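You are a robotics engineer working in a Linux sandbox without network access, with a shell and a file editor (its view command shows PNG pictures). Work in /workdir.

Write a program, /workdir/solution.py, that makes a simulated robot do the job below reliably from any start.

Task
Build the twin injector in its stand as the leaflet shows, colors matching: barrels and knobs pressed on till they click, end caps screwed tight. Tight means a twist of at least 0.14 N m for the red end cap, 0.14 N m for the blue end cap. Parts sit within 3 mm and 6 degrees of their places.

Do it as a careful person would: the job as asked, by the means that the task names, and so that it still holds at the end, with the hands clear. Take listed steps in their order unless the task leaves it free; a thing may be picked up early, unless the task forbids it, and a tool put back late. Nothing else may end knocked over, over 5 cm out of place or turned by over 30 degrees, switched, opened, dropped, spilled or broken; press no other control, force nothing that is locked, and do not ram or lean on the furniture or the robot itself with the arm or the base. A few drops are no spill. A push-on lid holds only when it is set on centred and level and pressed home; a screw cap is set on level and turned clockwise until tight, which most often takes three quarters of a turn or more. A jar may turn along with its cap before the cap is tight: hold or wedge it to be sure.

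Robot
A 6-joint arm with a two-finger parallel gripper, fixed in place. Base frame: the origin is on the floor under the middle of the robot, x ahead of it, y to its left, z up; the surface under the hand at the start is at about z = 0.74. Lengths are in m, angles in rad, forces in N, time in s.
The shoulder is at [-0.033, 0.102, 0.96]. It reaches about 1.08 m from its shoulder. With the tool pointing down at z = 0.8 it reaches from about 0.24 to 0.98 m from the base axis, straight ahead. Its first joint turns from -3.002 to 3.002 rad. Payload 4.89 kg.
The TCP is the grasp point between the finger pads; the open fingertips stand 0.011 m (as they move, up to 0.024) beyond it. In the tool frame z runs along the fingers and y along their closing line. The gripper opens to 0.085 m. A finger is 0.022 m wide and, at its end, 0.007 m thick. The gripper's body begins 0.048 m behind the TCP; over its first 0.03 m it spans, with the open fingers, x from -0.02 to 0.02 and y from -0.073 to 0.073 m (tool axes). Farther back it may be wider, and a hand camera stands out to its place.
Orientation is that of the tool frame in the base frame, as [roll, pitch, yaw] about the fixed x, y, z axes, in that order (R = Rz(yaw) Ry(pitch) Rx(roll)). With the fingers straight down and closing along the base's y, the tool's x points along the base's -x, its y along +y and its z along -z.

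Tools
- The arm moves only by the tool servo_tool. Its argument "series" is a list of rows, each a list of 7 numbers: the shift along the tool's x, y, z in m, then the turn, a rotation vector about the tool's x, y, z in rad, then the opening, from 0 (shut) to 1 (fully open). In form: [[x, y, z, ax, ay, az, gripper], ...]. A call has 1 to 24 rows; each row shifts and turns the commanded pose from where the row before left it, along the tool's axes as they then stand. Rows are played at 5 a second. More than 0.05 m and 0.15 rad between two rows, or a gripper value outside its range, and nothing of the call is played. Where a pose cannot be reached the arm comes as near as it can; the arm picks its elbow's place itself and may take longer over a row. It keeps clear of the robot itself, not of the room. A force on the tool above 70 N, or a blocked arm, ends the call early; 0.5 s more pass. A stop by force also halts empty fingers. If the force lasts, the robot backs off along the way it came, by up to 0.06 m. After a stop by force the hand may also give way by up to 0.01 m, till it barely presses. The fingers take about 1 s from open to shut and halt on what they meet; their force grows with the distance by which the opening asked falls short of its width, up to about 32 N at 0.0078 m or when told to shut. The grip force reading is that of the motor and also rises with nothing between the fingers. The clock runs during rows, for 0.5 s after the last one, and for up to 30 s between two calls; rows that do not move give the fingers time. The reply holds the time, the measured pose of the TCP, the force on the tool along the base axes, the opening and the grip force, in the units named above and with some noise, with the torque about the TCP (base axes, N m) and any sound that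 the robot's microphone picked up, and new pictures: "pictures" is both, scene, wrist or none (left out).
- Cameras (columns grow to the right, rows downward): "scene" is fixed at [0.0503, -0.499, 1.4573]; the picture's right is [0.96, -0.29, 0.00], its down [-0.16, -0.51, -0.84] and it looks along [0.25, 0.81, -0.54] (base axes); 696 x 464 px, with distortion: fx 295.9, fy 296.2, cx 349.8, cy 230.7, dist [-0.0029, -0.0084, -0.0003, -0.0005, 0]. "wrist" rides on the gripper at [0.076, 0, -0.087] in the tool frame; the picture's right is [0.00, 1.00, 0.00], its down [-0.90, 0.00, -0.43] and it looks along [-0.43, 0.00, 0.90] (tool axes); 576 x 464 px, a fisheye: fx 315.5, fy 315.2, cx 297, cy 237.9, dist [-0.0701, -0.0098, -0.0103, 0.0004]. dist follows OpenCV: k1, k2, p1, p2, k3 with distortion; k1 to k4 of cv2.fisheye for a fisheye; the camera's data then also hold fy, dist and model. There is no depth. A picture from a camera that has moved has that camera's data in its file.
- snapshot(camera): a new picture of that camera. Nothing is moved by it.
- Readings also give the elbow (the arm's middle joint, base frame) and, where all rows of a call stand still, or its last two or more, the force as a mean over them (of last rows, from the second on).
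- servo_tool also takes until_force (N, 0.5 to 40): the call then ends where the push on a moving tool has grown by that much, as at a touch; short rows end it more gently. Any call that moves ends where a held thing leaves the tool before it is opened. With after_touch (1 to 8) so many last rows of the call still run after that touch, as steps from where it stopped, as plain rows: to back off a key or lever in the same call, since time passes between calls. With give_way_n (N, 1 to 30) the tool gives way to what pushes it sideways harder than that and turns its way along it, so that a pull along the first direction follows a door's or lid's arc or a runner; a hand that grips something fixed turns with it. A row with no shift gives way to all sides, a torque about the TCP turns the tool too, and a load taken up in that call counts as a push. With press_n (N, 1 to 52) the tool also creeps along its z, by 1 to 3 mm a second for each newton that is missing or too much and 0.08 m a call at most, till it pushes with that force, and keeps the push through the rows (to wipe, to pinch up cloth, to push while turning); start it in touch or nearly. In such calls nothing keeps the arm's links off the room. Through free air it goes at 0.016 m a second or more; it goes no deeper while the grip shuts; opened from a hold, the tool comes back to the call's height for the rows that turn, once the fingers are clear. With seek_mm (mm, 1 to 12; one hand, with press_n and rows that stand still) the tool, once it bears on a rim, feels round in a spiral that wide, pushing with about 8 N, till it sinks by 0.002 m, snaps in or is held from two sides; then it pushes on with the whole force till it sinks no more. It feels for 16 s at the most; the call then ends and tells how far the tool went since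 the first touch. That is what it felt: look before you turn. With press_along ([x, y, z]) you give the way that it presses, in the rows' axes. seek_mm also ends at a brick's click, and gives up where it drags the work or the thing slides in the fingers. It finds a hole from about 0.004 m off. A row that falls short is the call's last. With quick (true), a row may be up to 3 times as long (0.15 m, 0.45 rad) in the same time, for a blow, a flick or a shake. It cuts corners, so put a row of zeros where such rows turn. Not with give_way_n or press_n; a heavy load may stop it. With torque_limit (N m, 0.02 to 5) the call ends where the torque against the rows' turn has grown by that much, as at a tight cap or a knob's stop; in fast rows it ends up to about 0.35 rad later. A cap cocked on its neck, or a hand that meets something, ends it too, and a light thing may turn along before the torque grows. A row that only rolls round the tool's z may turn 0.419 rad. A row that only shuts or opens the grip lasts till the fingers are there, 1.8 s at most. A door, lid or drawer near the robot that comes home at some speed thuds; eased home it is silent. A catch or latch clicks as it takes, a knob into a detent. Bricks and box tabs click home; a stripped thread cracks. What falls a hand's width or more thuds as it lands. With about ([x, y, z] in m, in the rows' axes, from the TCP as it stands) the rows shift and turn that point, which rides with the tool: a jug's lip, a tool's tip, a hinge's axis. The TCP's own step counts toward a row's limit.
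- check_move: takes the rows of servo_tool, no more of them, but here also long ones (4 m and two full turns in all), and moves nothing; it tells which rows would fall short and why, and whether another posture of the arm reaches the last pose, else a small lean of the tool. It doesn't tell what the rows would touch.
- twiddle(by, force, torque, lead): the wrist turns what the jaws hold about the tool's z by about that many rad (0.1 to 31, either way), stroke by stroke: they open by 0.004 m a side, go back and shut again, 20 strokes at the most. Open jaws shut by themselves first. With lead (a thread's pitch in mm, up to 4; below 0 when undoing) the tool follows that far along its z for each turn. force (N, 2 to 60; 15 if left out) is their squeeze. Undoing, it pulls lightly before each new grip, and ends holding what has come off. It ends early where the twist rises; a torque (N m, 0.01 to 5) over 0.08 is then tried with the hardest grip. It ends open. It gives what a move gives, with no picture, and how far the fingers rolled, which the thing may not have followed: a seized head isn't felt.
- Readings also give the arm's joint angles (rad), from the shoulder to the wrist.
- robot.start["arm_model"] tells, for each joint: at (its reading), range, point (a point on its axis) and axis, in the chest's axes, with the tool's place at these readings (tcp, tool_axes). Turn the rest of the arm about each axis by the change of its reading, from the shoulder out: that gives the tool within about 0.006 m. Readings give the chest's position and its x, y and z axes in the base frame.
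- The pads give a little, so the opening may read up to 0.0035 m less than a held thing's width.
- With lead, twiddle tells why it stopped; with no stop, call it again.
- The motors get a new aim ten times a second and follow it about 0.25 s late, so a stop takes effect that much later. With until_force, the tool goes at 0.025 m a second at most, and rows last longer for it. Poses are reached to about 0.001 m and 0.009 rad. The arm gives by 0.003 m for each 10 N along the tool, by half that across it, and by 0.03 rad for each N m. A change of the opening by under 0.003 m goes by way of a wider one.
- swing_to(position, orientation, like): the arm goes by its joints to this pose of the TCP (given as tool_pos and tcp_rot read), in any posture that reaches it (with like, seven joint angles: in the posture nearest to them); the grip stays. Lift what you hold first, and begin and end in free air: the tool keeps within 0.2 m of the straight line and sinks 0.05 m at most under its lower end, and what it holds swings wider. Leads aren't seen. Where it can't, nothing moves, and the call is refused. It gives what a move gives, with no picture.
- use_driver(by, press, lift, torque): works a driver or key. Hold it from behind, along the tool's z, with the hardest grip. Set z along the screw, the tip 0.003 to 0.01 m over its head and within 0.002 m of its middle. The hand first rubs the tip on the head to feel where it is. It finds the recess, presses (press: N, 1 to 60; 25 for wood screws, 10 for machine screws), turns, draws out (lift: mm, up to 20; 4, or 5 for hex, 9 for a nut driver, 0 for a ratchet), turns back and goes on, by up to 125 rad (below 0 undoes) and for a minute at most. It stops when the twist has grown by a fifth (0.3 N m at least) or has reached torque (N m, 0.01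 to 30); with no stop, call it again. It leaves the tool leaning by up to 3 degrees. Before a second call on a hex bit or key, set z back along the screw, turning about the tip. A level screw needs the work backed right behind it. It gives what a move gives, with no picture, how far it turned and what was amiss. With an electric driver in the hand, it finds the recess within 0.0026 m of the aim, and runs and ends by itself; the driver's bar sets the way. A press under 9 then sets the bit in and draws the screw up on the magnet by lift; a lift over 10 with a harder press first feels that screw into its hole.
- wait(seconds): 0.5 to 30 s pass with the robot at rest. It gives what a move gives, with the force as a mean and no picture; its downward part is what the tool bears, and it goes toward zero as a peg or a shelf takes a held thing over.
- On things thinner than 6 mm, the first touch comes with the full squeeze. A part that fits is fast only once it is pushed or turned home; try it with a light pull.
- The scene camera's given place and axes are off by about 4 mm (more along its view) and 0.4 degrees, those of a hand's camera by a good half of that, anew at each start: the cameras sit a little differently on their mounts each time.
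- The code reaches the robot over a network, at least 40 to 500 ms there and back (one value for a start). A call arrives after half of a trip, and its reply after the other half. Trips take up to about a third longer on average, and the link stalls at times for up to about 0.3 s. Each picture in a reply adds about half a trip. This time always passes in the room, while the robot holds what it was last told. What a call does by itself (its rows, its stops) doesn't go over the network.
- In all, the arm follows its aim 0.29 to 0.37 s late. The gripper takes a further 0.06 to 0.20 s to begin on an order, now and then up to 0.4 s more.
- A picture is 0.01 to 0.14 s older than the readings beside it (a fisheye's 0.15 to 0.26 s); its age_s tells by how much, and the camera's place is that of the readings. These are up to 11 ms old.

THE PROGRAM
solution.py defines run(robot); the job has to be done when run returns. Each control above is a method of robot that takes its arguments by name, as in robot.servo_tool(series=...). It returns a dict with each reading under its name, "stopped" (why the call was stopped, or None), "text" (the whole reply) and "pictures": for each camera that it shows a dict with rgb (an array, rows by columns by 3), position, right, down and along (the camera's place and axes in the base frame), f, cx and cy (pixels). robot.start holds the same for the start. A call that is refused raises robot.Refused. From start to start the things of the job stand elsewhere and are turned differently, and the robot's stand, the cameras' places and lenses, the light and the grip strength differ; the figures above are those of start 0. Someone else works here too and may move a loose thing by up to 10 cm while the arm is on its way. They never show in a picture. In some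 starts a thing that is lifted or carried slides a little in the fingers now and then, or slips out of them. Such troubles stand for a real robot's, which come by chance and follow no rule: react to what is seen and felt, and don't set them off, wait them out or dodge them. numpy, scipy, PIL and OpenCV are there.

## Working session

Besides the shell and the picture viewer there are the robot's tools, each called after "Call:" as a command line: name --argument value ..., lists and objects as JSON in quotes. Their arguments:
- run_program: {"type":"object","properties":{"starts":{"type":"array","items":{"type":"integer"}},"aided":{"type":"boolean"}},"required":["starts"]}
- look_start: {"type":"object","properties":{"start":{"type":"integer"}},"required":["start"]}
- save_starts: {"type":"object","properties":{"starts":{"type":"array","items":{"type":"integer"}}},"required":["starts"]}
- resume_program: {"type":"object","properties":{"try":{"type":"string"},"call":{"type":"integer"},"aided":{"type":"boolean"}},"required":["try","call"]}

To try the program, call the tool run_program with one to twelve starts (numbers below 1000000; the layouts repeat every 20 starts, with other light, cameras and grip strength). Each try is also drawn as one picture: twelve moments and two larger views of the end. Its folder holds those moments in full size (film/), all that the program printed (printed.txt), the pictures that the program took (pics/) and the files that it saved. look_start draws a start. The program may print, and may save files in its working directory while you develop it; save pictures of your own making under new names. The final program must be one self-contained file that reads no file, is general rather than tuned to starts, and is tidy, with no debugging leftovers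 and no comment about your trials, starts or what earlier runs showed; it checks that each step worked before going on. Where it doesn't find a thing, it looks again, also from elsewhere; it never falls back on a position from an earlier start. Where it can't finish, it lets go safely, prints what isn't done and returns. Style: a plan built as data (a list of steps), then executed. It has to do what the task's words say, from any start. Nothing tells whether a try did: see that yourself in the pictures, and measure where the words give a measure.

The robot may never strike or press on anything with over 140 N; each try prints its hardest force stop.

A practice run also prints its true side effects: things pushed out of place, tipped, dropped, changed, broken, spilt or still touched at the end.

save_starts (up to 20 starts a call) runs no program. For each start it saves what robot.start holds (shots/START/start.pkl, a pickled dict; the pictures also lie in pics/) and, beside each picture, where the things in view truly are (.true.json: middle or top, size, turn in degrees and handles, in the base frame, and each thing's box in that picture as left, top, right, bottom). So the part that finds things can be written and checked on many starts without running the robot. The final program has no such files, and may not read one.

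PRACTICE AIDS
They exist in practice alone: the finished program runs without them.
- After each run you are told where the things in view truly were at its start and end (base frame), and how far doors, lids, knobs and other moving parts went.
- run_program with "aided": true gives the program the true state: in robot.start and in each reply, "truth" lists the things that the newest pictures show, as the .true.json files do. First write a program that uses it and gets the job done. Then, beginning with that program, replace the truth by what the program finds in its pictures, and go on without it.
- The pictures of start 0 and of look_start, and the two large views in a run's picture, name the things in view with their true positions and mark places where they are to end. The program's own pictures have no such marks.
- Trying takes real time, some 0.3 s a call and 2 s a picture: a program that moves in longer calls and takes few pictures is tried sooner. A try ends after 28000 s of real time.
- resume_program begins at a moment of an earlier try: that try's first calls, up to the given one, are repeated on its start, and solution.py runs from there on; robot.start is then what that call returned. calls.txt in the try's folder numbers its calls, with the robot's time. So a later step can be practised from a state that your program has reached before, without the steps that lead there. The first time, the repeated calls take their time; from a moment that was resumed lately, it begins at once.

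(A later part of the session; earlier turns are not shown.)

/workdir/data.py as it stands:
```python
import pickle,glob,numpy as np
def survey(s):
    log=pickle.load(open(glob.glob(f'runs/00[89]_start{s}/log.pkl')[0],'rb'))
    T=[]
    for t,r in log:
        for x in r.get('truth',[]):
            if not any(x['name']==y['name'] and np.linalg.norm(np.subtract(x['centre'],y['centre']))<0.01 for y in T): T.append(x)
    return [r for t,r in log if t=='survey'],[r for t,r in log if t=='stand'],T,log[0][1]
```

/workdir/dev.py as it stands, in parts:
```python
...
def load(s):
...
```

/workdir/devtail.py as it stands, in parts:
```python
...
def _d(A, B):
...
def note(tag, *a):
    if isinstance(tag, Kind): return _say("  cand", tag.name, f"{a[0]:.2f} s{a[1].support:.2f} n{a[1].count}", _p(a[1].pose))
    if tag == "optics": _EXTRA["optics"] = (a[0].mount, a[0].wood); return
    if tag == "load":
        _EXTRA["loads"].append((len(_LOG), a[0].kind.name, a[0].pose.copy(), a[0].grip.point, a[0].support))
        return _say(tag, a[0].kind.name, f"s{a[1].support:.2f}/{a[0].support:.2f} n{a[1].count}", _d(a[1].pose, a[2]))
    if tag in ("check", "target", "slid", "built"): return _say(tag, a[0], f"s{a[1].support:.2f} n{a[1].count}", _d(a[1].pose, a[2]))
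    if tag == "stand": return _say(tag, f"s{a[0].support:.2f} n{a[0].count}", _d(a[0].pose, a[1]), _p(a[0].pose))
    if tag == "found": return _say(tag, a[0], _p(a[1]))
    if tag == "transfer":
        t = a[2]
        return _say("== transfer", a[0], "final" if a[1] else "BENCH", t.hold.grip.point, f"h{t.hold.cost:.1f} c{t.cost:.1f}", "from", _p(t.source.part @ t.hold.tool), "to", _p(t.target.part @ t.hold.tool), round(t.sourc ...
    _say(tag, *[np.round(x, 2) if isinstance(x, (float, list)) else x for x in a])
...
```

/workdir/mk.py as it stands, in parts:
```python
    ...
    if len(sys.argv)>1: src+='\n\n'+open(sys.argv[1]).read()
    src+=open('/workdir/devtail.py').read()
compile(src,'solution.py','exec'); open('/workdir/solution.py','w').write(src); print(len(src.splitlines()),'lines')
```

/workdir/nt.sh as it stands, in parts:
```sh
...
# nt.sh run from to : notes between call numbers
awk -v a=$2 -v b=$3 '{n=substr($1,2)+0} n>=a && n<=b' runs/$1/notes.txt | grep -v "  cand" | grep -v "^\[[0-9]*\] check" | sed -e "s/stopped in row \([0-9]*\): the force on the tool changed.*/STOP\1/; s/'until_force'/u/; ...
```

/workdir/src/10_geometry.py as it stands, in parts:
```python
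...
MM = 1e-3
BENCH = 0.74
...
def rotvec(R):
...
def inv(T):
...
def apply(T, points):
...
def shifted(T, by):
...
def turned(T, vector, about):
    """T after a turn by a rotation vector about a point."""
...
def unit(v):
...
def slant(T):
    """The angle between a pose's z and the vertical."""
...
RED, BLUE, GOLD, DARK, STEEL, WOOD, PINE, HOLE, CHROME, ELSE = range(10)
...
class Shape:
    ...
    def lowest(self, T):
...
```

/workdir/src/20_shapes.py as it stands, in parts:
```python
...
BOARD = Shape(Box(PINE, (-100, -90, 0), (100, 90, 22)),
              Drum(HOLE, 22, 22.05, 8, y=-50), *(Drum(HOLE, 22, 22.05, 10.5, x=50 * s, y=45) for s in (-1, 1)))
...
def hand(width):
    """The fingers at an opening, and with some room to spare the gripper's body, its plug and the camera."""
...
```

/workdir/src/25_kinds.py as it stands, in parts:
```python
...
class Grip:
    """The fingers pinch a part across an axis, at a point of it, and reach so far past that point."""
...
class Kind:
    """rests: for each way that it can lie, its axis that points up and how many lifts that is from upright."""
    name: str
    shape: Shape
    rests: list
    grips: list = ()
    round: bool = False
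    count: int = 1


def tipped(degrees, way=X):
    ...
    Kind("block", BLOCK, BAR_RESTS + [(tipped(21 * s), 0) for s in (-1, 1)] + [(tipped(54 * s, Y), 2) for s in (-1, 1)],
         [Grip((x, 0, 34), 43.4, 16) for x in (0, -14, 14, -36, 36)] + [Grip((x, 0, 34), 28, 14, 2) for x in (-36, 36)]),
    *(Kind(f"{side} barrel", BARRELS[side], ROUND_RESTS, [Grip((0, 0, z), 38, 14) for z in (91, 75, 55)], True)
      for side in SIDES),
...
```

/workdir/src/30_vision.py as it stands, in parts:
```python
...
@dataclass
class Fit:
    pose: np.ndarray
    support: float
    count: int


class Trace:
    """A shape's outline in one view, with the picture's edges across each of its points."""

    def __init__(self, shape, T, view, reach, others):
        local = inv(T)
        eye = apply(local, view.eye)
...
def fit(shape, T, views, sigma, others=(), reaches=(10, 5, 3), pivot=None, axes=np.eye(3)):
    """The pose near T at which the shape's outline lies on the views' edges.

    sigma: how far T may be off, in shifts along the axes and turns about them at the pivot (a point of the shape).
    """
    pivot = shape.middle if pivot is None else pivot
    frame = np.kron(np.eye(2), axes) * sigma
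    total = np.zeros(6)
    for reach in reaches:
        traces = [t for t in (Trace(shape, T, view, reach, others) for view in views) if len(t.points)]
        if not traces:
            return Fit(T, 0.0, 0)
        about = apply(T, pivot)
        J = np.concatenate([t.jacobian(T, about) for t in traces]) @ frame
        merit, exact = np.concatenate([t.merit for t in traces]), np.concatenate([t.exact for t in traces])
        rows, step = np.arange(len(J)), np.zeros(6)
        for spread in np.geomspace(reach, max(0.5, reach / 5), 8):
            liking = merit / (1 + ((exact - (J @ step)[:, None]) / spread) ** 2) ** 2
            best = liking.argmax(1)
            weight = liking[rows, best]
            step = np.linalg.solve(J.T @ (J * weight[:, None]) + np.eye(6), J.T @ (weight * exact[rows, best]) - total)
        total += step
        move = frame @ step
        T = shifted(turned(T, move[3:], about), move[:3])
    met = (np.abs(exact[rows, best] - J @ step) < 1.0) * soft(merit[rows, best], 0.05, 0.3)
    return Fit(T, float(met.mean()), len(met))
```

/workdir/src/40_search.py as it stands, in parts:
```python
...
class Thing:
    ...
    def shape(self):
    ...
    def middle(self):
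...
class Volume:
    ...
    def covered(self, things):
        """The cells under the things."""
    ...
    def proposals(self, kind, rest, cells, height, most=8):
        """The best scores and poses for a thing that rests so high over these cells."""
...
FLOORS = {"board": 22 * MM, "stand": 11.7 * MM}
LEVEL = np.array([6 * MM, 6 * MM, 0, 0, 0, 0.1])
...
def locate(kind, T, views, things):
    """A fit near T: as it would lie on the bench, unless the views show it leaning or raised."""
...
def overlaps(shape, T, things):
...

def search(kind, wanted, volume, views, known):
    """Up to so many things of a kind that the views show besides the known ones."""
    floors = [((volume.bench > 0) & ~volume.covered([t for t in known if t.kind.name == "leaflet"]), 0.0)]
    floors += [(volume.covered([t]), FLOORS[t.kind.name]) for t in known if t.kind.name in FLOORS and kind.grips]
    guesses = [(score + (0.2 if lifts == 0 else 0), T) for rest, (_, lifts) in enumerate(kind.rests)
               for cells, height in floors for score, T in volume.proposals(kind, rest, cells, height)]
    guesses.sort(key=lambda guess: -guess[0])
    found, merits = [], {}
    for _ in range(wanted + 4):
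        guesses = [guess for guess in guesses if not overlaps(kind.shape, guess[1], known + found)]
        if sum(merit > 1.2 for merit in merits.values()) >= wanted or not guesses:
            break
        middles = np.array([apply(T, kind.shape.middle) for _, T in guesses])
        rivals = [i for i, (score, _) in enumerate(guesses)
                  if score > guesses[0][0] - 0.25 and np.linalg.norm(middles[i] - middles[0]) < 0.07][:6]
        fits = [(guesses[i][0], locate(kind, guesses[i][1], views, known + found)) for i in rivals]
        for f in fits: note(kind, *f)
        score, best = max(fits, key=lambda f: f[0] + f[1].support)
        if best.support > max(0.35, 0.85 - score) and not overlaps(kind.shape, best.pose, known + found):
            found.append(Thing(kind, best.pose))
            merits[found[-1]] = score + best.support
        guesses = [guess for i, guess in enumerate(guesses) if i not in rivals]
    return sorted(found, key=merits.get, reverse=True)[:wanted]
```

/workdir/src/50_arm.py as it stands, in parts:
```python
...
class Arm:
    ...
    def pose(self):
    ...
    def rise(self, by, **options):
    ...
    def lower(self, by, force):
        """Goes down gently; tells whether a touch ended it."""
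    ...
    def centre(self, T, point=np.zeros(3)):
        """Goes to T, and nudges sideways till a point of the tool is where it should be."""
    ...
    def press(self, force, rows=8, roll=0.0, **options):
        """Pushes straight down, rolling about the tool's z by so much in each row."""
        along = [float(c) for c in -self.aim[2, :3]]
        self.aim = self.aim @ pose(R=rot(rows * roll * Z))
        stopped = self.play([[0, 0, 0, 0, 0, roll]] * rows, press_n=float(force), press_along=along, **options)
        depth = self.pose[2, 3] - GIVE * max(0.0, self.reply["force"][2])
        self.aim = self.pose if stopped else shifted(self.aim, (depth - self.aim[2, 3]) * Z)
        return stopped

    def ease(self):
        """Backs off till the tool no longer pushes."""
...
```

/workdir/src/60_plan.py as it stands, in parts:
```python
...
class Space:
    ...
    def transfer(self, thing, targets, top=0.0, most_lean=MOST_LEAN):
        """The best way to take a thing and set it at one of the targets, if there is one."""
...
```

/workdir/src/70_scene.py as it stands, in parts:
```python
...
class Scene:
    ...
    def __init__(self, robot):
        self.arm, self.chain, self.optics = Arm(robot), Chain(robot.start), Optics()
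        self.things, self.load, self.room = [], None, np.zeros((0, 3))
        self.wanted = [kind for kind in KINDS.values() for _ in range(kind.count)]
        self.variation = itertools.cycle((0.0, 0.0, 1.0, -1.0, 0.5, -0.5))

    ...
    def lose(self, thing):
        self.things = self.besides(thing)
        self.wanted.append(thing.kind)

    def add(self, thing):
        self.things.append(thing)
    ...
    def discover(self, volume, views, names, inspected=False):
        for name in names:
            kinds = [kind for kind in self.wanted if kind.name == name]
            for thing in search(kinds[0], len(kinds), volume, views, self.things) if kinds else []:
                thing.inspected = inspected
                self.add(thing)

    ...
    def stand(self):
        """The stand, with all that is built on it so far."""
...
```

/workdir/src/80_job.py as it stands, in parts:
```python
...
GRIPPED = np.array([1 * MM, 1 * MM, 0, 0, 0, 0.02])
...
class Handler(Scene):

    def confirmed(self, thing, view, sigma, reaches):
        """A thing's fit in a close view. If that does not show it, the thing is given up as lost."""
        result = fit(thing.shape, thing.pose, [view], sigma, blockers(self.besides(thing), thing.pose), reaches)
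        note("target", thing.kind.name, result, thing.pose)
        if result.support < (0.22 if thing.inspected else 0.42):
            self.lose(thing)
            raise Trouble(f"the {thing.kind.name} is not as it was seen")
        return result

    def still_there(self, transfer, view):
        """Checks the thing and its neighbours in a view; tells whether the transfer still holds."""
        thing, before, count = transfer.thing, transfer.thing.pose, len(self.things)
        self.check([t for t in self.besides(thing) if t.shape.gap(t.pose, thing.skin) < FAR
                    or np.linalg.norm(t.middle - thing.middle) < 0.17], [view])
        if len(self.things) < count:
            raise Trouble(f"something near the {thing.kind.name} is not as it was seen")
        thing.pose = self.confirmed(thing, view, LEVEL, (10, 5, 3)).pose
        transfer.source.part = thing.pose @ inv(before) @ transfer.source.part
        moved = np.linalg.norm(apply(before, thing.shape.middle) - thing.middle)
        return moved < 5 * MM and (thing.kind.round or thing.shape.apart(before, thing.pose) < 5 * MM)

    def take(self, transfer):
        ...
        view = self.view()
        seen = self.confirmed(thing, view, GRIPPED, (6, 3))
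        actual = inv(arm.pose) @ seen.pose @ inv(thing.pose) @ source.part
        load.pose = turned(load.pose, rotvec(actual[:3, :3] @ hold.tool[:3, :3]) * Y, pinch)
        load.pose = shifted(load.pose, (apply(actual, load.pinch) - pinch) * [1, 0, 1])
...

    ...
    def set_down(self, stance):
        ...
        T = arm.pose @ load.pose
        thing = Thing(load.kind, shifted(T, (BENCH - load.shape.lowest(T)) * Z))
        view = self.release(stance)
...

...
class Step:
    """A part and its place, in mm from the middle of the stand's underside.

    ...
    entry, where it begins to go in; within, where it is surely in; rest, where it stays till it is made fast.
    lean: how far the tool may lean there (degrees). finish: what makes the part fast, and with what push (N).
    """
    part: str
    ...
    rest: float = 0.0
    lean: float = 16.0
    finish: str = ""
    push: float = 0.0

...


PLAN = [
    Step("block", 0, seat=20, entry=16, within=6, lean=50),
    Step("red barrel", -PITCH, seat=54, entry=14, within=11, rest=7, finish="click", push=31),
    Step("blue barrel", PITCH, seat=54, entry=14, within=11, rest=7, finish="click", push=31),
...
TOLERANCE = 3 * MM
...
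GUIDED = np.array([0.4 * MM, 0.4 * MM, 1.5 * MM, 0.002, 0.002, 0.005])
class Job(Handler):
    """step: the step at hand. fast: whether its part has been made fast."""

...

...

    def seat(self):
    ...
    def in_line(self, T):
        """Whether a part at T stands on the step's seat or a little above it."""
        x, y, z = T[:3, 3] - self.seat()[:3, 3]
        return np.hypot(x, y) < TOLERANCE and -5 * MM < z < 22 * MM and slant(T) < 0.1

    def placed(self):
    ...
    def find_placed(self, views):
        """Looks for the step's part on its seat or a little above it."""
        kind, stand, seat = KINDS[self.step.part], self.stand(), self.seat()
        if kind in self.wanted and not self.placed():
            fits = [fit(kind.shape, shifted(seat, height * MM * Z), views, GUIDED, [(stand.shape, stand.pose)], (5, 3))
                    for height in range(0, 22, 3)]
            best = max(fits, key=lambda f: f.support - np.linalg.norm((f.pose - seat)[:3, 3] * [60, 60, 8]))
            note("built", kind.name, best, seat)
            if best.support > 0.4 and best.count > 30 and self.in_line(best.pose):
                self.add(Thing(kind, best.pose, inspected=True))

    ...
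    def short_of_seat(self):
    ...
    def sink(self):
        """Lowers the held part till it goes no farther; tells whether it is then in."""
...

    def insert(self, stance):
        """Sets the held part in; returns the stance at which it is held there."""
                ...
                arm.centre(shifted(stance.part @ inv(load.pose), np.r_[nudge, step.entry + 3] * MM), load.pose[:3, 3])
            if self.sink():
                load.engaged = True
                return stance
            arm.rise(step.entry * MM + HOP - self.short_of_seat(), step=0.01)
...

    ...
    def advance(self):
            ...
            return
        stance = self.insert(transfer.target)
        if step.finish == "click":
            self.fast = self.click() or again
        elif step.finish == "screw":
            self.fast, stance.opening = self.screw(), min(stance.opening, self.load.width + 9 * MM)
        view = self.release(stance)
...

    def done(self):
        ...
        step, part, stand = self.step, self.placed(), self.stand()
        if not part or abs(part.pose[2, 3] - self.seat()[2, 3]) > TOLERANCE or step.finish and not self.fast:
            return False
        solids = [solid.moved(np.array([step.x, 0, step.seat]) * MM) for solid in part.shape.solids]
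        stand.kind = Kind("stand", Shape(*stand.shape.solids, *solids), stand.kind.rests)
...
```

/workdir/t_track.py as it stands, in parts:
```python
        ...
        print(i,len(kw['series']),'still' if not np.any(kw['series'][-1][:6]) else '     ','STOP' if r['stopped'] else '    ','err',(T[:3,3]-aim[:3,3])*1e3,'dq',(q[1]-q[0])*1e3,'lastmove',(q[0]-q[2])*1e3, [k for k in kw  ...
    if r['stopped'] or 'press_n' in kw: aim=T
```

View /workdir/v/a.png

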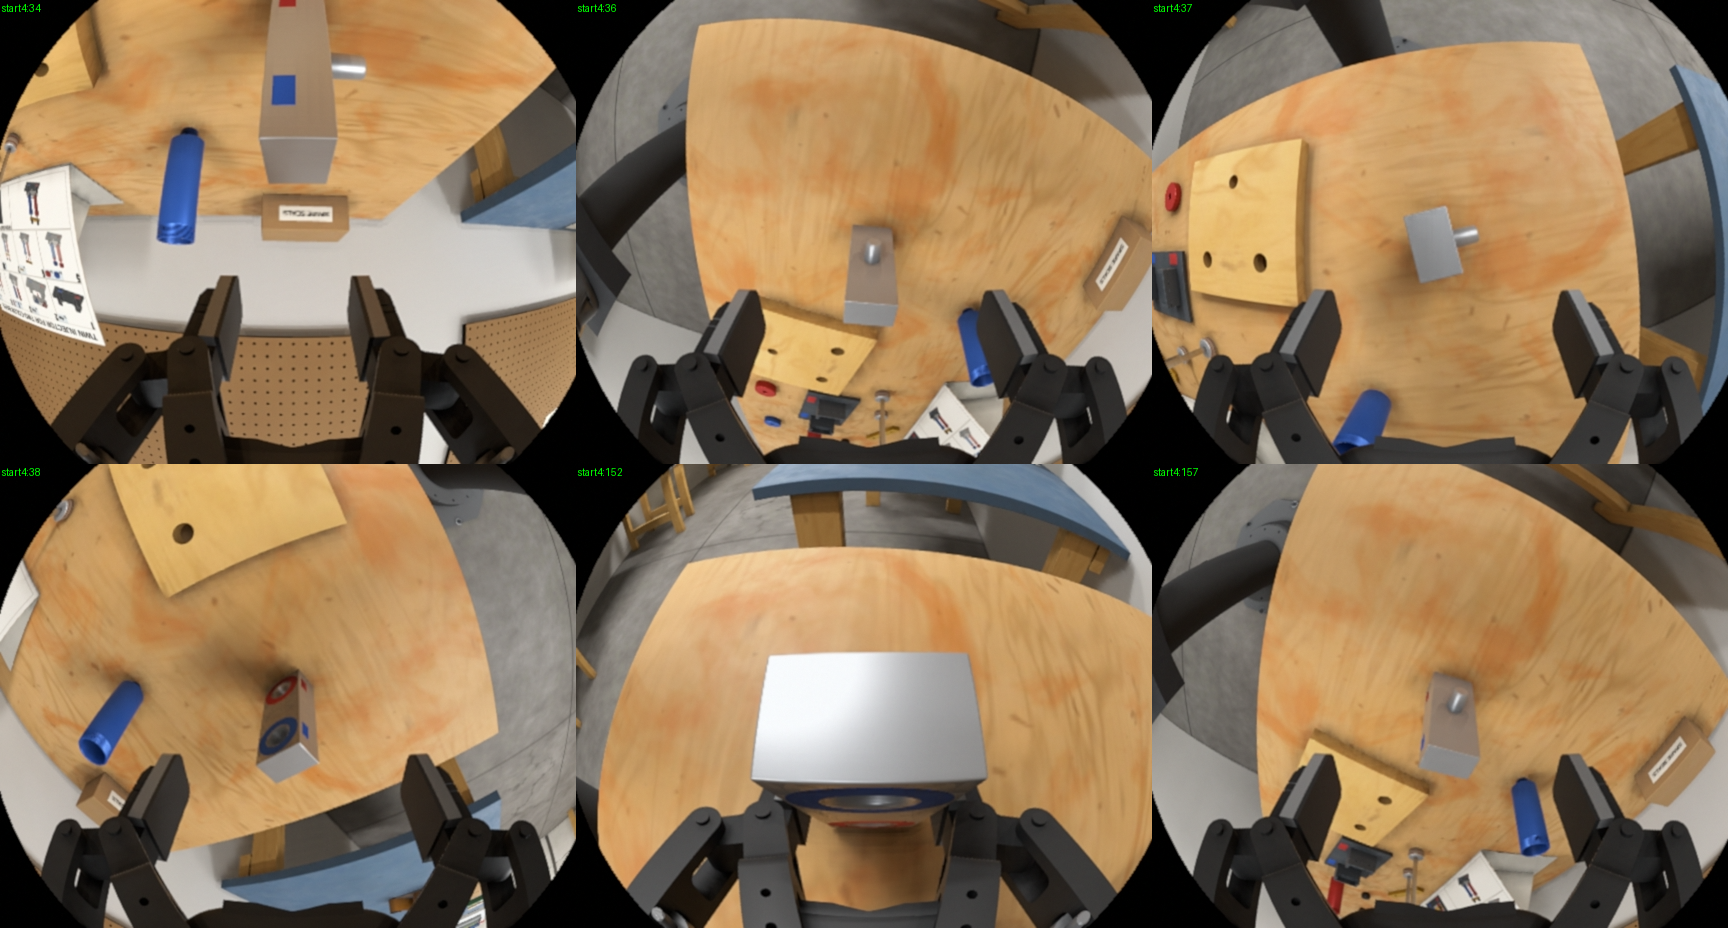

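```bash
cd /workdir; for s in 0 1 5 8 9 13 14 17; do grep -n -B3 "PRINT" runs/020_start$s/notes.txt | grep -v "cand\|The injector\|^--" | grep "PRINT\|target\|slid" | cut -d: -f2- | sed -e 's/^[0-9]*-//' | cut -c1-110 | sed -e "s/^/$s /"; done; grep -h "target" runs/020_*/notes.txt | awk '{k=$3; s=$4; if($4 !~ /^s0|^s1/){k=$4; s=$5}; a[k]=a[k]" "substr(s,4)} END{for(k in a) print k, a[k]}' | cut -c1-420
```

```text
1 [65] target blue barrel s0.83 n200 d[-0.5  0.2  0. ] r[ 0.   0.  -0.1]
1 [72] target blue barrel s0.42 n225 d[ 0.  -0.4  0. ] r[ 0. -0. -0.]
1 [72] PRINT blue barrel: the blue barrel is not as it was seen
1 [115] target plunger s0.79 n313 d[0.2 0.  0. ] r[ 0. -0. -0.]
1 [117] PRINT plunger on the red side: the part has left the fingers
1 [151] target plunger s0.32 n294 d[ 4.7 -1.6  0. ] r[ 0. -0. -0.]
1 [156] PRINT plunger on the blue side: the fingers did not get round the plunger
1 [188] target plunger s0.52 n270 d[0.3 0.5 0. ] r[-0.  -0.  -5.4]
1 [190] PRINT plunger on the blue side: the part has left the fingers
1 [211] target plunger s0.21 n300 d[-0.5  1.4  0. ] r[-0.  0.  0.]
1 [211] PRINT plunger on the blue side: the plunger is not as it was seen
1 [320] target blue cap s0.68 n155 d[0.  0.2 0. ] r[-0.  -0.  -0.7]
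1 [324] target blue cap s0.40 n152 d[0.4 0.5 0. ] r[-0. -0. -0.]
1 [324] PRINT blue cap: the blue cap is not as it was seen
1 [458] target knob s0.78 n208 d[-0.2  0.2  0. ] r[ 0. -0. -0.]
1 [465] target knob s0.41 n162 d[0.3 0.5 0. ] r[ 0.  0. -0.]
1 [465] PRINT knob on the blue side: the knob is not as it was seen
9 [323] target knob s0.83 n202 d[-0.2  0.2  0. ] r[ 0. -0.  0.]
9 [330] target knob s0.42 n156 d[0.3 0.6 0. ] r[ 0. -0. -0.]
9 [330] PRINT knob on the blue side: the knob is not as it was seen
13 [69] target blue barrel s0.90 n132 d[-0.3  0.5  0. ] r[ 0. -0. -0.]
13 [75] target blue barrel s0.35 n86 d[-0.2  1.1  0. ] r[ 0.  0. -0.]
13 [75] PRINT blue barrel: the blue barrel is not as it was seen
13 [334] target knob s0.78 n200 d[0.2 0.2 0. ] r[ 0. -0. -0.]
13 [339] target knob s0.39 n162 d[0.6 0.5 0. ] r[ 0. -0. -0.]
13 [339] PRINT knob on the blue side: the knob is not as it was seen
14 [135] target red cap s0.00 n150 d[0. 0. 0.] r[0. 0. 0.]
14 [135] PRINT red cap: the red cap is not as it was seen
yoke  92 96 98 94 99 88 97 97 86 95 98 93 98 00 97 90 89 79 97 92 92 99 00 96
barrel  94 76 83 74 93 73 83 42 83 45 96 75 93 80 87 88 90 78 93 77 92 76 93 95 91 93 95 97 95 87 93 86 75 82 50 80 43 86 72 90 35 91 45 94 79 83 67 95 79 91 72 90 87 85 84 97 93 80 91 88 88 62 86 53 81 56 78 64 83 50 85 57 82 62 83 54 83 58 81 64 78 61 83 56 86 62 92 82 83 45 92 91 89 85
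cap  00 87 62 93 86 64 91 90 55 98 68 40 91 70 41 99 93 60 98 84 50 97 00 95 88 64 00 78 52 86 91 78 94 78 47 94 93 79 94 78 54 98 81 55 99 80 48 99 93 68 99 80 58
block  81 92 60 90 93 77 91 82 64 95 91 58 97 85 57 95 98 75 98 90 80 94 92 63 07 30 21 96 92 73 99 87 77 94 83 57 91 90 77
plunger  97 91 97 89 96 79 95 79 34 32 54 67 52 21 46 52 66 94 90 89 86 94 89 95 91 95 86 91 92 96 94 95 82 93 87 92 81 97 31 92 85 95 92 89 87
knob  86 87 45 86 80 60 83 78 44 83 78 41 83 77 34 88 85 57 84 78 39 83 80 37 85 81 54 86 83 53 85 89 66 78 85 68 85 78 37 78 82 74 87 84 60 84 76 46 87 79 42 86 83 42 87 80 41
```

```bash
cd /workdir; grep -v "cand\|check" runs/020_start8/notes.txt | grep -B9 -A7 "sink 5.7\|sink -1.3" | sed -e "s/stopped in row \([0-9]*\): the force on the tool changed.*/STOP\1/; s/'until_force'/u/; s/'press_n'/p/; s/      call//" | cut -c1-130; cat t_cand.py; cat t_det.py; cat dev.py | head -40
```

```text
[99] stand s0.63 n561 d[-1.5 -0.7  0. ] r[-0.  -0.  -1.6] [593.6 107.2 740. ] t0.0 y-130.6
[99] built plunger s0.65 n62 d[-0.   1.1  5.8] r[-1.2 -0.  -0. ]
[99] found plunger [617.  135.6 819.8] t0.1 y-130.6
[99] == transfer plunger final (0, 0, 124) h0.0 c0.2 from [617.  135.8 954.9] t179.9 y179.4 to [617.  135.8 954.9] t179.9 y179.4 2
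[100] target plunger s0.97 n75 d[-0.7  0.8  0. ] r[ 0.  -0.   0.1]
[102] 18 {u: 6} [616.2 136.5 955.6] F [ 0.  -0.8 -0.6] Mz -0.04 w 0.0249   
[104] target plunger s0.31 n6 d[-0.1  0.1  0. ] r[-0.  0.  0.]
[105] 2 {u: 4} [616.  136.5 954.7] F [ 0.5  0.6 -1.1] Mz -0.01 w 0.009 STOP2
[106] 8 {p: 5.0} [616.2 136.3 954.7] F [-0.6  0.2  4. ] Mz -0.03 w 0.009   
[106] sink 5.71
[111] stand s0.66 n630 d[0.2 0.1 0. ] r[-0. -0.  1.] [593.9 107.5 740. ] t0.0 y-130.4
[111] built plunger s0.92 n71 d[0.  1.3 2.9] r[-2.1  0.1 -0. ]
[111] found plunger [617.3 136.2 816.9] t0.1 y-130.4
[111] == transfer plunger final (0, 0, 124) h0.0 c0.3 from [817.7 -31.3 875.1] t180.0 y170.0 to [570.6  80.1 949.1] t180.0 y169.6 
[112] target plunger s0.92 n289 d[0.  0.4 0. ] r[-0. -0.  0.]
[114] 18 {u: 6} [817.9 -30.5 876.2] F [0.4 0.5 0.1] Mz 0.01 w 0.0247   
[116] target plunger s0.85 n285 d[0.4 0.8 0. ] r[-0.  0.  0.]
--
[131] == transfer red cap final (0, 0, 11) h0.0 c0.5 from [957.2   0.6 767.1] t180.0 y169.9 to [616.6 134.3 928.1] t180.0 y179.5 6
[133] target red cap s0.98 n88 d[0.8 0.2 0. ] r[ 0.   0.  -2.5]
[134] target red cap s0.81 n152 d[-0.   0.4  0. ] r[-0.   0.   4.5]
[136] 11 {u: 6} [958.7   1.7 769.3] F [ 0.8 -0.4  0.4] Mz 0.0 w 0.0628   
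[140] target red cap s0.55 n151 d[0.3 0.8 0. ] r[-0.  -0.   0.1]
[142] load red cap s0.56/0.55 n151 d[-0.1  0.4 -0.5] r[0. 0. 0.]
[142] stand s0.64 n702 d[ 1.  -0.1  0. ] r[-0.   0.  -6.5] [594.2 106.8 740. ] t0.0 y-130.9
[150] 17 {u: 4} [617.9 133.9 933.4] F [0.3 0.  0.3] Mz 0.01 w 0.0469   
[151] 8 {p: 5.0} [617.9 134.  927.1] F [-0.8 -0.5  6.3] Mz 0.02 w 0.0469   
[151] sink -1.3
[152] 12 {p: 4.0, 'torque_limit': 0.1} [617.7 133.5 926.5] F [-2.9  0.3  3.2] Mz 0.06 w 0.0469   
[158] 23 {p: 4.0, 'torque_limit': 0.1} [617.4 134.  928.2] F [-1.3  0.3  3.3] Mz 0.04 w 0.0464   
[167] 23 {p: 4.0, 'torque_limit': 0.1} [617.6 133.7 928.4] F [-0.9  0.7  5.1] Mz -0.02 w 0.0464   
[177] 23 {p: 4.0, 'torque_limit': 0.1} [617.5 134.2 928.1] F [-0.6  0.5  2.9] Mz 0.02 w 0.0469   
[184] 23 {p: 4.0, 'torque_limit': 0.1} [617.3 133.6 928.8] F [ 0.4 -0.1 -0.2] Mz -0.13 w 0.0469 stopped in row 14: the torque grew
[185] 8 {p: 13.0} [617.5 133.6 928.7] F [-2.9 -0.1 12. ] Mz -0.1 w 0.0469   
[186] 4 {p: 13.0} [617.5 133.8 928.7] F [-2.6  0.  11.9] Mz 0.22 w 0.0469   
from dev import *
import dev
s=int(sys.argv[1]); V,T,c=load(s); V=V[:10]; vol=Volume(V,(0.55,0.05),0.85); known=[]
for k in KINDS.values():
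    show=k.name in sys.argv[2:]
    dev.note=(lambda k,s,r: print(f'{s:.2f} {r.support:.2f} n{r.count}',apply(r.pose,k.shape.middle)*1e3,round(np.degrees(slant(r.pose))),round(np.degrees(heading(r.pose[:3,0]))))) if show else lambda *a:None
    known+=search(k,k.count,vol,V,known)
    if show: print([(t['centre'],t['yaw']) for t in T if k.name in t['name']])
    if k.name==sys.argv[-1]: break
from dev import *
import dev
TN={'leaflet':'leaflet','stand':'injector stand','board':'barrel board','block':'blending block','red barrel':'red barrel','blue barrel':'blue barrel','red cap':'red end cap','blue cap':'blue end cap','yoke':'gold yoke','plunger':'plunger','knob':'push-on knob'}
notes=[]
dev.note=lambda k,s,r: notes.append((k,s,r))
for s in map(int,sys.argv[1:]):
    V,T,c=load(s); V=V[:10]; t0=time.time()
    vol=Volume(V,(0.55,0.05),0.85); t1=time.time(); known=[]; out=[]
    for k in KINDS.values():
        notes.clear(); F=search(k,k.count,vol,V,known); known+=F
        tr=[x for x in T if x['name']==TN[k.name]]
        d=lambda P:min(np.linalg.norm((apply(P,k.shape.middle)-x['centre'])[:2]) for x in tr)*1e3
        lim=25 if k.name=='leaflet' else 5
        good=[(sc,r) for _,sc,r in notes if any(r.pose is f.pose for f in F)]
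        bad=[(sc,r) for _,sc,r in notes if d(r.pose)>lim+5 and not overlaps(k.shape,r.pose,F)]
        flag='' if len(F)==k.count and all(d(f.pose)<lim for f in F) else '!!!'
        for f in F:
            if k.name in('stand','board','block','leaflet'):
                e=np.degrees(wrap(heading(f.pose[:3,0])-np.radians(tr[0]['yaw'])))
                if abs(e)>3: flag+=f' YAW{e:.0f}'
            if k.name!='leaflet' and abs(np.degrees(slant(f.pose))-min(tr,key=lambda x:np.linalg.norm(f.middle-x['centre']))['tilt'])>3: flag+=f' TILT{np.degrees(slant(f.pose)):.0f}'
        out.append(k.name.replace(' ','')[:7]+flag+' '+'/'.join(f'{sc*100:.0f},{r.support*100:.0f}' for sc,r in good)+(f'({bad[0][0]*100:.0f},{bad[0][1].support*100:.0f})' if bad else ''))
    print(s,f'{t1-t0:.0f}s {time.time()-t1:.0f}s',' | '.join(out),flush=True)
import glob,pickle,numpy as np,time,sys
from PIL import Image,ImageDraw
from data import survey
np.set_printoptions(precision=2,suppress=True,linewidth=200)
for _f in sorted(glob.glob('/workdir/src/[0-9]*.py')): exec(compile(open(_f).read(),_f,'exec'),globals())
def overlay(view,items,centre=None,half=70,scale=3,label='',mask=False):
    if centre is None: centre=view.project(apply(items[0][1],items[0][0].middle))
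    x0,y0=int(centre[0]-half),int(centre[1]-half)
    rgb=view.rgb.copy()
    if mask: rgb[(view.clear-cv2.erode(view.clear,np.ones((3,3),np.uint8)))>0]=(0,255,255)
    im=Image.fromarray(rgb).crop((x0,y0,x0+2*half,y0+2*half)).resize((int(2*half*scale),)*2,Image.BICUBIC);d=ImageDraw.Draw(im)
    for sh,T in items:
        t=Trace(sh,T,view,2,())
        for k,u in enumerate(t.uv):
            ok=(t.merit[k]*(np.abs(t.exact[k])<1)).max()>0.15
            x,y=(u[0]-x0+.5)*scale-.5,(u[1]-y0+.5)*scale-.5
            d.rectangle([x-.5,y-.5,x+.5,y+.5],fill=(0,255,0) if ok else (255,0,255))
    d.text((2,2),label,fill=(255,255,255))
    return im
def stack(ims,out='v/a.png',W=1700):
    x=y=h=0;pos=[]
    for im in ims:
        if x+im.width>W: x=0;y+=h;h=0
        pos.append((x,y));x+=im.width+2;h=max(h,im.height+2)
    O=Image.new('RGB',(W,y+h))
    for im,p in zip(ims,pos): O.paste(im,p)
    O.save(out)
NAMES={'injector stand':STAND,'blending block':BLOCK,'plunger':PLUNGER,'gold yoke':YOKE,'red barrel':BARRELS['red'],'blue barrel':BARRELS['blue'],'red end cap':CAPS['red'],'blue end cap':CAPS['blue'],'push-on knob':KNOB}
def tpose(x):
    return pose([x['centre'][0],x['centre'][1],x['foot_top_z'][0]],rot(np.radians(x['yaw'])*Z))
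def load(s):
    A,B,T,S=survey(s); o=Optics(); o.learn_color(A); c=pickle.load(open('cal.pkl','rb'))[s]; o.mount=c[:6]
    return [View(r,o) for r in A+B],T,c
```

```bash
cd /workdir; cp -r src src_020; python3 - <<'E'
import re
def sub(f,a,b,n=1):
    s=open(f).read(); assert s.count(a)>=1,(f,a); 
    if n==1: assert s.count(a)==1,(f,a,s.count(a))
    open(f,'w').write(s.replace(a,b))
V='src/30_vision.py'
sub(V,'''class Fit:
    pose: np.ndarray
    support: float
    count: int
''','''class Fit:
    """support: the share of the outline's points that lie on edges; marks: the same for colored marks and holes."""
    pose: np.ndarray
    support: float = 0.0
    marks: float = 0.0
    count: int = 0

    @property
    def merit(self):
        return 0.6 * self.support + 0.4 * self.marks
''')
sub(V,"return Fit(T, 0.0, 0)","return Fit(T)")
sub(V,"    return Fit(T, float(met.mean()), len(met))",'''    colors = np.concatenate([t.colors for t in traces])
    marks = (colors.min(1) <= GOLD) & (colors.max(1) != ELSE)
    return Fit(T, met.mean(), met[marks].mean() if marks.sum() > 8 else met.mean(), len(met))''')
K='src/25_kinds.py'
sub(K,'''    """rests: for each way that it can lie, its axis that points up and how many lifts that is from upright."""''','''    """rests: for each way that it can lie, its axis that points up and how many lifts that is from upright.

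    stub: how deep it sinks into a hole of the board, in mm.
    """''')
sub(K,"    count: int = 1\n","    count: int = 1\n    stub: float = 0.0\n")
sub(K,'''[Grip((x, 0, 34), 43.4, 16) for x in (0, -14, 14, -36, 36)] + [Grip((x, 0, 34), 28, 14, 2) for x in (-36, 36)]),''','''[Grip((x, 0, 34), 43.4, 16) for x in (0, -14, 14, -36, 36)] + [Grip((x, 0, 34), 28, 14, 2) for x in (-36, 36)],
         stub=20),''')
sub(K,"for z in (91, 75, 55)], True)","for z in (91, 75, 55)], True, stub=15)")
S='src/40_search.py'
s=open(S).read()
i=s.index("def search(kind")
s=s[:i]+'''def guesses_for(kind, volume, known):
    """Scores and poses for a thing that rests on the bench, the board or the stand, the best first."""
    bench = (volume.bench > 0) & ~volume.covered([t for t in known if t.kind.name in ("leaflet", "board")])
    guesses = []
    for rest, (_, lifts) in enumerate(kind.rests):
        floors = [(bench, 0.0)]
        for thing in known if kind.grips else []:
            if thing.kind.name in FLOORS:
                sunk = kind.stub * (thing.shape is BOARD and lifts == 0)
                floors += [(volume.covered([thing]), FLOORS[thing.kind.name] - depth * MM) for depth in {0, sunk}]
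        guesses += [(score + (0.2 if lifts == 0 else 0), T)
                    for cells, height in floors for score, T in volume.proposals(kind, rest, cells, height)]
    return guesses


def search(kind, wanted, volume, views, known, hints=()):
    """Up to so many things of a kind that the views show besides the known ones. hints: poses to try as well."""
    guesses = sorted(guesses_for(kind, volume, known) + [(0.5, T) for T in hints], key=lambda guess: -guess[0])
    found, merits = [], {}
    for _ in range(wanted + 4):
        guesses = [guess for guess in guesses if not overlaps(kind.shape, guess[1], known + found)]
        if sum(merit > 1.2 for merit in merits.values()) >= wanted or not guesses:
            break
        middles = np.array([apply(T, kind.shape.middle) for _, T in guesses])
        rivals = [i for i, (score, _) in enumerate(guesses)
                  if score > guesses[0][0] - 0.25 and np.linalg.norm(middles[i] - middles[0]) < 0.07][:6]
        fits = [(guesses[i][0], locate(kind, guesses[i][1], views, known + found)) for i in rivals]
        for f in fits: note(kind, *f)
        score, best = max(fits, key=lambda f: f[0] + f[1].merit)
        if best.merit > max(0.35, 0.85 - score) and not overlaps(kind.shape, best.pose, known + found):
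            found.append(Thing(kind, best.pose))
            merits[found[-1]] = score + best.merit
        guesses = [guess for i, guess in enumerate(guesses) if i not in rivals]
    return sorted(found, key=merits.get, reverse=True)[:wanted]
'''
s=s.replace('''    """Scores and poses for a thing that rests on the bench, the board or the stand, the best first."""''','''    """Scores and poses for a thing that rests on the bench, on or in the board, or on the stand."""''')
open(S,'w').write(s)
sub('devtail.py','''f"{a[0]:.2f} s{a[1].support:.2f} n{a[1].count}"''','''f"{a[0]:.2f} s{a[1].support:.2f} m{a[1].marks:.2f} n{a[1].count}"''')
sub('devtail.py','''a[0], f"s{a[1].support:.2f} n{a[1].count}", _d(a[1].pose, a[2]))
    if tag == "stand"''','''a[0], f"s{a[1].support:.2f} m{a[1].marks:.2f} n{a[1].count}", _d(a[1].pose, a[2]))
    if tag == "stand"''')
sub('t_det.py',"f'{sc*100:.0f},{r.support*100:.0f}' for sc,r in good","f'{sc*100:.0f},{r.support*100:.0f},{r.marks*100:.0f}' for sc,r in good")
sub('t_det.py',"{bad[0][1].support*100:.0f})'","{bad[0][1].merit*100:.0f})'")
sub('t_det.py',"        out.append(","""        for f in F:
            if k.name!='leaflet':
                dz=(f.middle[2]-min(tr,key=lambda x:np.linalg.norm(f.middle-x['centre']))['centre'][2])*1e3
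                if abs(dz)>1.6 and k.name!='stand': flag+=f' DZ{dz:.0f}'
        out.append(""")
E
export OMP_NUM_THREADS=1 OPENBLAS_NUM_THREADS=1
(python3 t_det.py 0 1 2 3 4 5 6 7 8 9 > det_a.txt 2>&1 &) ; (python3 t_det.py 10 11 12 13 14 15 16 17 18 19 > det_b.txt 2>&1 &); sleep 5; echo started
```

```text
started
```

```bash
cd /workdir; cat > ed.py <<'E'
def sub(f,a,b,n=1):
    s=open(f).read(); assert s.count(a)==n,(f,a,s.count(a))
    open(f,'w').write(s.replace(a,b))
G,SH,K,V,S,A,P,C,J=['src/'+n+'.py' for n in '10_geometry 20_shapes 25_kinds 30_vision 40_search 50_arm 60_plan 70_scene 80_job'.split()]
E
python3 - <<'E'
from ed import *
sub(C,"self.things, self.load, self.room = [], None, np.zeros((0, 3))","self.things, self.load, self.room, self.last_seen = [], None, np.zeros((0, 3)), {}")
sub(C,"""        self.wanted.append(thing.kind)
""","""        self.wanted.append(thing.kind)
        self.last_seen[thing.kind.name] = [thing.pose]
""")
sub(C,"""            for thing in search(kinds[0], len(kinds), volume, views, self.things) if kinds else []:
""","""            hints = self.last_seen.get(name, [])
            for thing in search(kinds[0], len(kinds), volume, views, self.things, hints) if kinds else []:
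""")
sub(J,'''    def confirmed(self, thing, view, sigma, reaches):''','''    def confirmed(self, thing, view, sigma, reaches, least):''')
sub(J,"if result.support < (0.22 if thing.inspected else 0.42):","if result.support < least:")
sub(J,"self.confirmed(thing, view, LEVEL, (10, 5, 3)).pose","self.confirmed(thing, view, LEVEL, (10, 5, 3), 0.25 if thing.inspected else 0.42).pose")
sub(J,"""        seen = self.confirmed(thing, view, GRIPPED, (6, 3))
        actual = inv(arm.pose) @ seen.pose @ inv(thing.pose) @ source.part
""","""        seen = self.confirmed(thing, view, GRIPPED, (6, 3), 0.12)
        likely = shifted(seen.pose, (thing.middle - apply(seen.pose, thing.shape.middle)) / 2)
        actual = inv(arm.pose) @ likely @ inv(thing.pose) @ source.part
""")
sub(J,"thing = Thing(load.kind, shifted(T, (BENCH - load.shape.lowest(T)) * Z))","thing = Thing(load.kind, shifted(T, (BENCH - load.shape.lowest(T)) * Z), inspected=True)")
sub(J,'Step("block", 0, seat=20, entry=16, within=6, lean=50),','Step("block", 0, seat=20, entry=14, within=3.5, lean=50, yielding=True),')
sub(J,"within=11, rest=7","within=12.7, rest=7",2)
sub(J,"""    lean: how far the tool may lean there (degrees). finish: what makes the part fast, and with what push (N).
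""","""    lean: how far the tool may lean there (degrees). yielding: whether it is felt in with a hand that gives way.
    finish: what makes the part fast, and with what push (N).
""")
sub(J,"""    lean: float = 16.0
""","""    lean: float = 16.0
    yielding: bool = False
""")
sub(J,'''    """step: the step at hand. fast: whether its part has been made fast."""''','''    """step: the step at hand. fast: whether its part was felt to go home."""''')
sub(J,'''        return np.hypot(x, y) < TOLERANCE and -5 * MM < z < 22 * MM and slant(T) < 0.1
''','''        return np.hypot(x, y) < TOLERANCE and -5 * MM < z < 22 * MM and slant(T) < 0.05
''')
sub(J,'''        """Looks for the step's part on its seat or a little above it."""''','''        """Looks for the step's part on its seat, a little above it, or caught there at one end."""''')
sub(J,'''            fits = [fit(kind.shape, shifted(seat, height * MM * Z), views, GUIDED, [(stand.shape, stand.pose)], (5, 3))
                    for height in range(0, 22, 3)]
''','''            guesses = [shifted(seat, height * MM * Z) for height in range(0, 22, 3)]
            guesses += [turned(guesses[2], pitch * seat[:3, 1], apply(guesses[2], kind.shape.middle))
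                        for pitch in (-0.1, 0.1) if not kind.round]
            fits = [fit(kind.shape, T, views, GUIDED, [(stand.shape, stand.pose)], (5, 3)) for T in guesses]
''')
sub(J,"if best.support > 0.4 and best.count > 30 and self.in_line(best.pose):","if best.support > 0.4 and best.count > 30:")
sub(J,'''    def insert(self, stance):''','''    def feel_in(self):
        """Lowers the held part with a hand that gives way, stepping off any rim toward the side that sinks."""
        arm, step, level = self.arm, self.step, self.arm.aim[:3, :3]
        for _ in range(4):
            arm.lower(self.short_of_seat(), 2.5)
            for _ in range(2):
                before = self.short_of_seat()
                arm.press(5, 12, give_way_n=1)
                if self.short_of_seat() < MM or self.short_of_seat() > before - 1.5 * MM:
                    break
            note("feel", self.short_of_seat() * 1e3, rotvec(arm.pose[:3, :3] @ level.T) * 1e3)
            if self.short_of_seat() < step.within * MM:
                return self.short_of_seat() > -5 * MM
            aside = 1.3 * MM * unit(np.cross(rotvec(arm.pose[:3, :3] @ level.T), Z))
            arm.centre(pose(arm.pose[:3, 3] + aside + (step.entry * MM - self.short_of_seat()) * Z, level))
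        return False

    def caught(self):
        """Tells by a light pull whether the held part has gone in after all."""
        self.arm.ease()
        return self.arm.rise(6 * MM, step=2 * MM, until_force=2.5)

    def insert(self, stance):''')
sub(J,'''            if self.sink():
                load.engaged = True
''','''            if self.feel_in() if step.yielding else self.sink() or step.finish == "click" and self.caught():
                load.engaged = True
''')
sub(J,'''        stance = self.insert(transfer.target)
        if step.finish == "click":
''','''        stance = self.insert(transfer.target)
        if not step.finish:
            self.fast = abs(self.short_of_seat()) < 2 * MM
        elif step.finish == "click":
''')
sub(J,'''        if not part or abs(part.pose[2, 3] - self.seat()[2, 3]) > TOLERANCE or step.finish and not self.fast:
            return False
''','''        if not part:
            return False
        height = abs(part.pose[2, 3] - self.seat()[2, 3])
        if not (self.fast and height < TOLERANCE if step.finish else self.fast or height < TOLERANCE):
            return False
''')
sub(A,'''        self.aim = self.pose if stopped else shifted(self.aim, (depth - self.aim[2, 3]) * Z)
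''','''        self.aim = self.pose if stopped or "give_way_n" in options else self.aim
        self.aim = self.aim if stopped else shifted(self.aim, (depth - self.aim[2, 3]) * Z)
''')
E
sleep 500; cat det_a.txt det_b.txt | cut -c1-330
```

```text
0 6s 22s leaflet 92,77,77 | stand 90,81,59 | board 86,90,90 | block 74,73,79 | redbarr 75,84,42 | bluebar 84,76,56 | redcap 97,92,96 | bluecap 91,96,88 | yoke 82,90,99 | plunger 78,94,94/74,92,92 | knob 79,82,82/70,88,88
1 7s 22s leaflet 90,68,68 | stand 93,79,62 | board 86,81,81 | block DZ-2 76,82,87 | redbarr 73,75,37 | bluebar 79,76,35 | redcap 99,94,94 | bluecap 90,91,79 | yoke 79,78,70 | plunger 80,91,91/68,91,91 | knob TILT91 75,81,81/59,93,93
2 6s 22s leaflet 93,78,78 | stand 101,91,89 | board 85,97,97 | block 76,82,87 | redbarr 73,86,40(53,21) | bluebar 83,81,51 | redcap 93,99,100 | bluecap 85,99,95 | yoke 83,92,99 | plunger 76,96,96/68,94,94 | knob 76,89,89/50,73,73(52,28)
3 7s 22s leaflet 100,88,88 | stand 98,89,83 | board 88,90,90 | block 69,79,77 | redbarr 82,82,41 | bluebar 81,86,58 | redcap 97,96,97 | bluecap 90,99,100 | yoke 82,97,100 | plunger 90,96,96/81,96,96 | knob 72,88,88/70,88,88
4 6s 28s leaflet 92,80,80 | stand 101,89,87 | board 87,88,88 | block 51,66,94 | redbarr 81,80,38 | bluebar 84,79,35 | redcap 98,95,95 | bluecap 99,94,100 | yoke 75,91,77 | plunger 71,88,88/64,92,92(65,36) | knob 68,84,84/64,75,75
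5 7s 26s leaflet 93,63,63 | stand 90,81,74 | board 85,93,93 | block 81,82,84 | redbarr 79,81,53 | bluebar 75,76,39 | redcap 96,96,100 | bluecap 100,96,100 | yoke 81,92,90 | plunger 78,91,91/76,93,93 | knob TILT90 72,74,74/57,88,88
6 5s 18s leaflet 96,90,90 | stand 95,86,77 | board 64,81,81 | block 74,77,76 | redbarr 80,82,57 | bluebar 69,76,32 | redcap 100,88,100 | bluecap 92,97,100 | yoke 84,84,98 | plunger 80,89,89/78,89,89 | knob 69,75,75/69,81,81
7 4s 21s leaflet 98,88,88 | stand 96,84,74 | board 75,80,80 | block 80,74,79 | redbarr 62,88,88(54,21) | bluebar 80,77,47 | redcap 93,97,91 | bluecap 92,99,100 | yoke 80,94,84 | plunger 83,94,94/80,91,91 | knob TILT91 79,87,87/59,89,89
8 8s 21s leaflet 93,78,78 | stand 106,88,84 | board 86,91,91 | block 82,81,83 | redbarr 83,82,36 | bluebar 80,81,57 | redcap 90,98,94 | bluecap 95,100,100 | yoke 85,95,96 | plunger 82,93,93/79,96,96 | knob 83,84,84/78,84,84
9 5s 21s leaflet 90,70,70 | stand 83,85,70 | board 84,94,94 | block 77,81,81 | redbarr 84,80,46 | bluebar 88,83,50 | redcap 92,99,93 | bluecap 92,87,100 | yoke 83,87,95 | plunger 79,93,93/77,94,94 | knob TILT90 72,82,82/59,93,93
10 6s 24s leaflet 90,73,73(70,17) | stand 99,85,75 | board 84,78,78 | block 72,82,84 | redbarr 82,76,54 | bluebar 83,72,40 | redcap 92,97,98 | bluecap 89,94,80 | yoke 77,84,46 | plunger 84,93,93/75,92,92(56,17) | knob 77,82,82/71,86,86
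11 7s 24s leaflet 92,62,62 | stand 104,91,91 | board 88,89,89 | block 80,85,87 | redbarr 83,77,43 | bluebar 81,78,45 | redcap 99,92,100 | bluecap 92,98,100 | yoke 84,88,96 | plunger 80,94,94/79,92,92 | knob 80,81,81/78,73,73
12 6s 20s leaflet 88,97,97 | stand 96,83,76 | board 86,83,83 | block 68,78,76 | redbarr 83,77,48 | bluebar 85,76,45 | redcap 96,96,100 | bluecap 88,88,92 | yoke 74,74,67 | plunger 78,95,95/75,94,94 | knob TILT91 68,79,79/57,96,96
13 7s 17s leaflet 96,68,68 | stand 103,89,84 | board 86,85,85 | block 87,87,88 | redbarr 82,76,37 | bluebar 76,78,56 | redcap 100,95,97 | bluecap 96,97,100 | yoke 90,93,88 | plunger 87,89,89/80,92,92 | knob 77,78,78/69,81,81
14 6s 24s leaflet 95,65,65 | stand 96,86,75 | board 90,80,80 | block 70,80,81 | redbarr 85,75,45 | bluebar 78,76,39 | redcap 100,96,100 | bluecap 94,96,97 | yoke 82,83,90 | plunger 81,90,90/78,93,93 | knob 76,82,82/73,75,75
15 5s 20s leaflet 94,83,83 | stand 98,79,59 | board 87,84,84 | block 77,82,85 | redbarr 83,84,42 | bluebar 62,93,93(44,8) | redcap 90,97,92 | bluecap 85,88,91 | yoke 70,76,60 | plunger 82,93,93/72,90,90 | knob 80,81,81/79,87,87
16 5s 21s leaflet 91,81,81 | stand 75,87,68 | board 87,82,82 | block 66,77,78 | redbarr 85,79,50 | bluebar 86,74,40 | redcap 98,96,96 | bluecap 92,98,89 | yoke 80,94,99 | plunger 83,91,91/81,91,91 | knob 76,82,82/72,82,82
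17 8s 23s leaflet 92,62,62 | stand 93,76,66 | board 84,83,83 | block 80,80,82 | redbarr 80,70,39 | bluebar 80,76,45 | redcap 94,93,98 | bluecap 93,97,93 | yoke 80,91,81 | plunger 79,92,92/78,93,93 | knob 76,81,81/70,81,81
18 5s 17s leaflet 88,76,76 | stand 98,91,89 | board 88,95,95 | block 84,82,86 | redbarr 82,84,52 | bluebar 81,80,46 | redcap 94,98,97 | bluecap 93,99,98 | yoke 80,92,90 | plunger 87,94,94/81,95,95 | knob 83,74,74/82,88,88
19 6s 22s leaflet 91,73,73 | stand 91,91,84 | board 83,87,87 | block 84,82,84 | redbarr 84,82,36 | bluebar 82,75,43 | redcap 93,99,100 | bluecap 86,86,79 | yoke 88,81,82 | plunger 76,95,95/68,91,91 | knob 84,85,85/78,84,84
```

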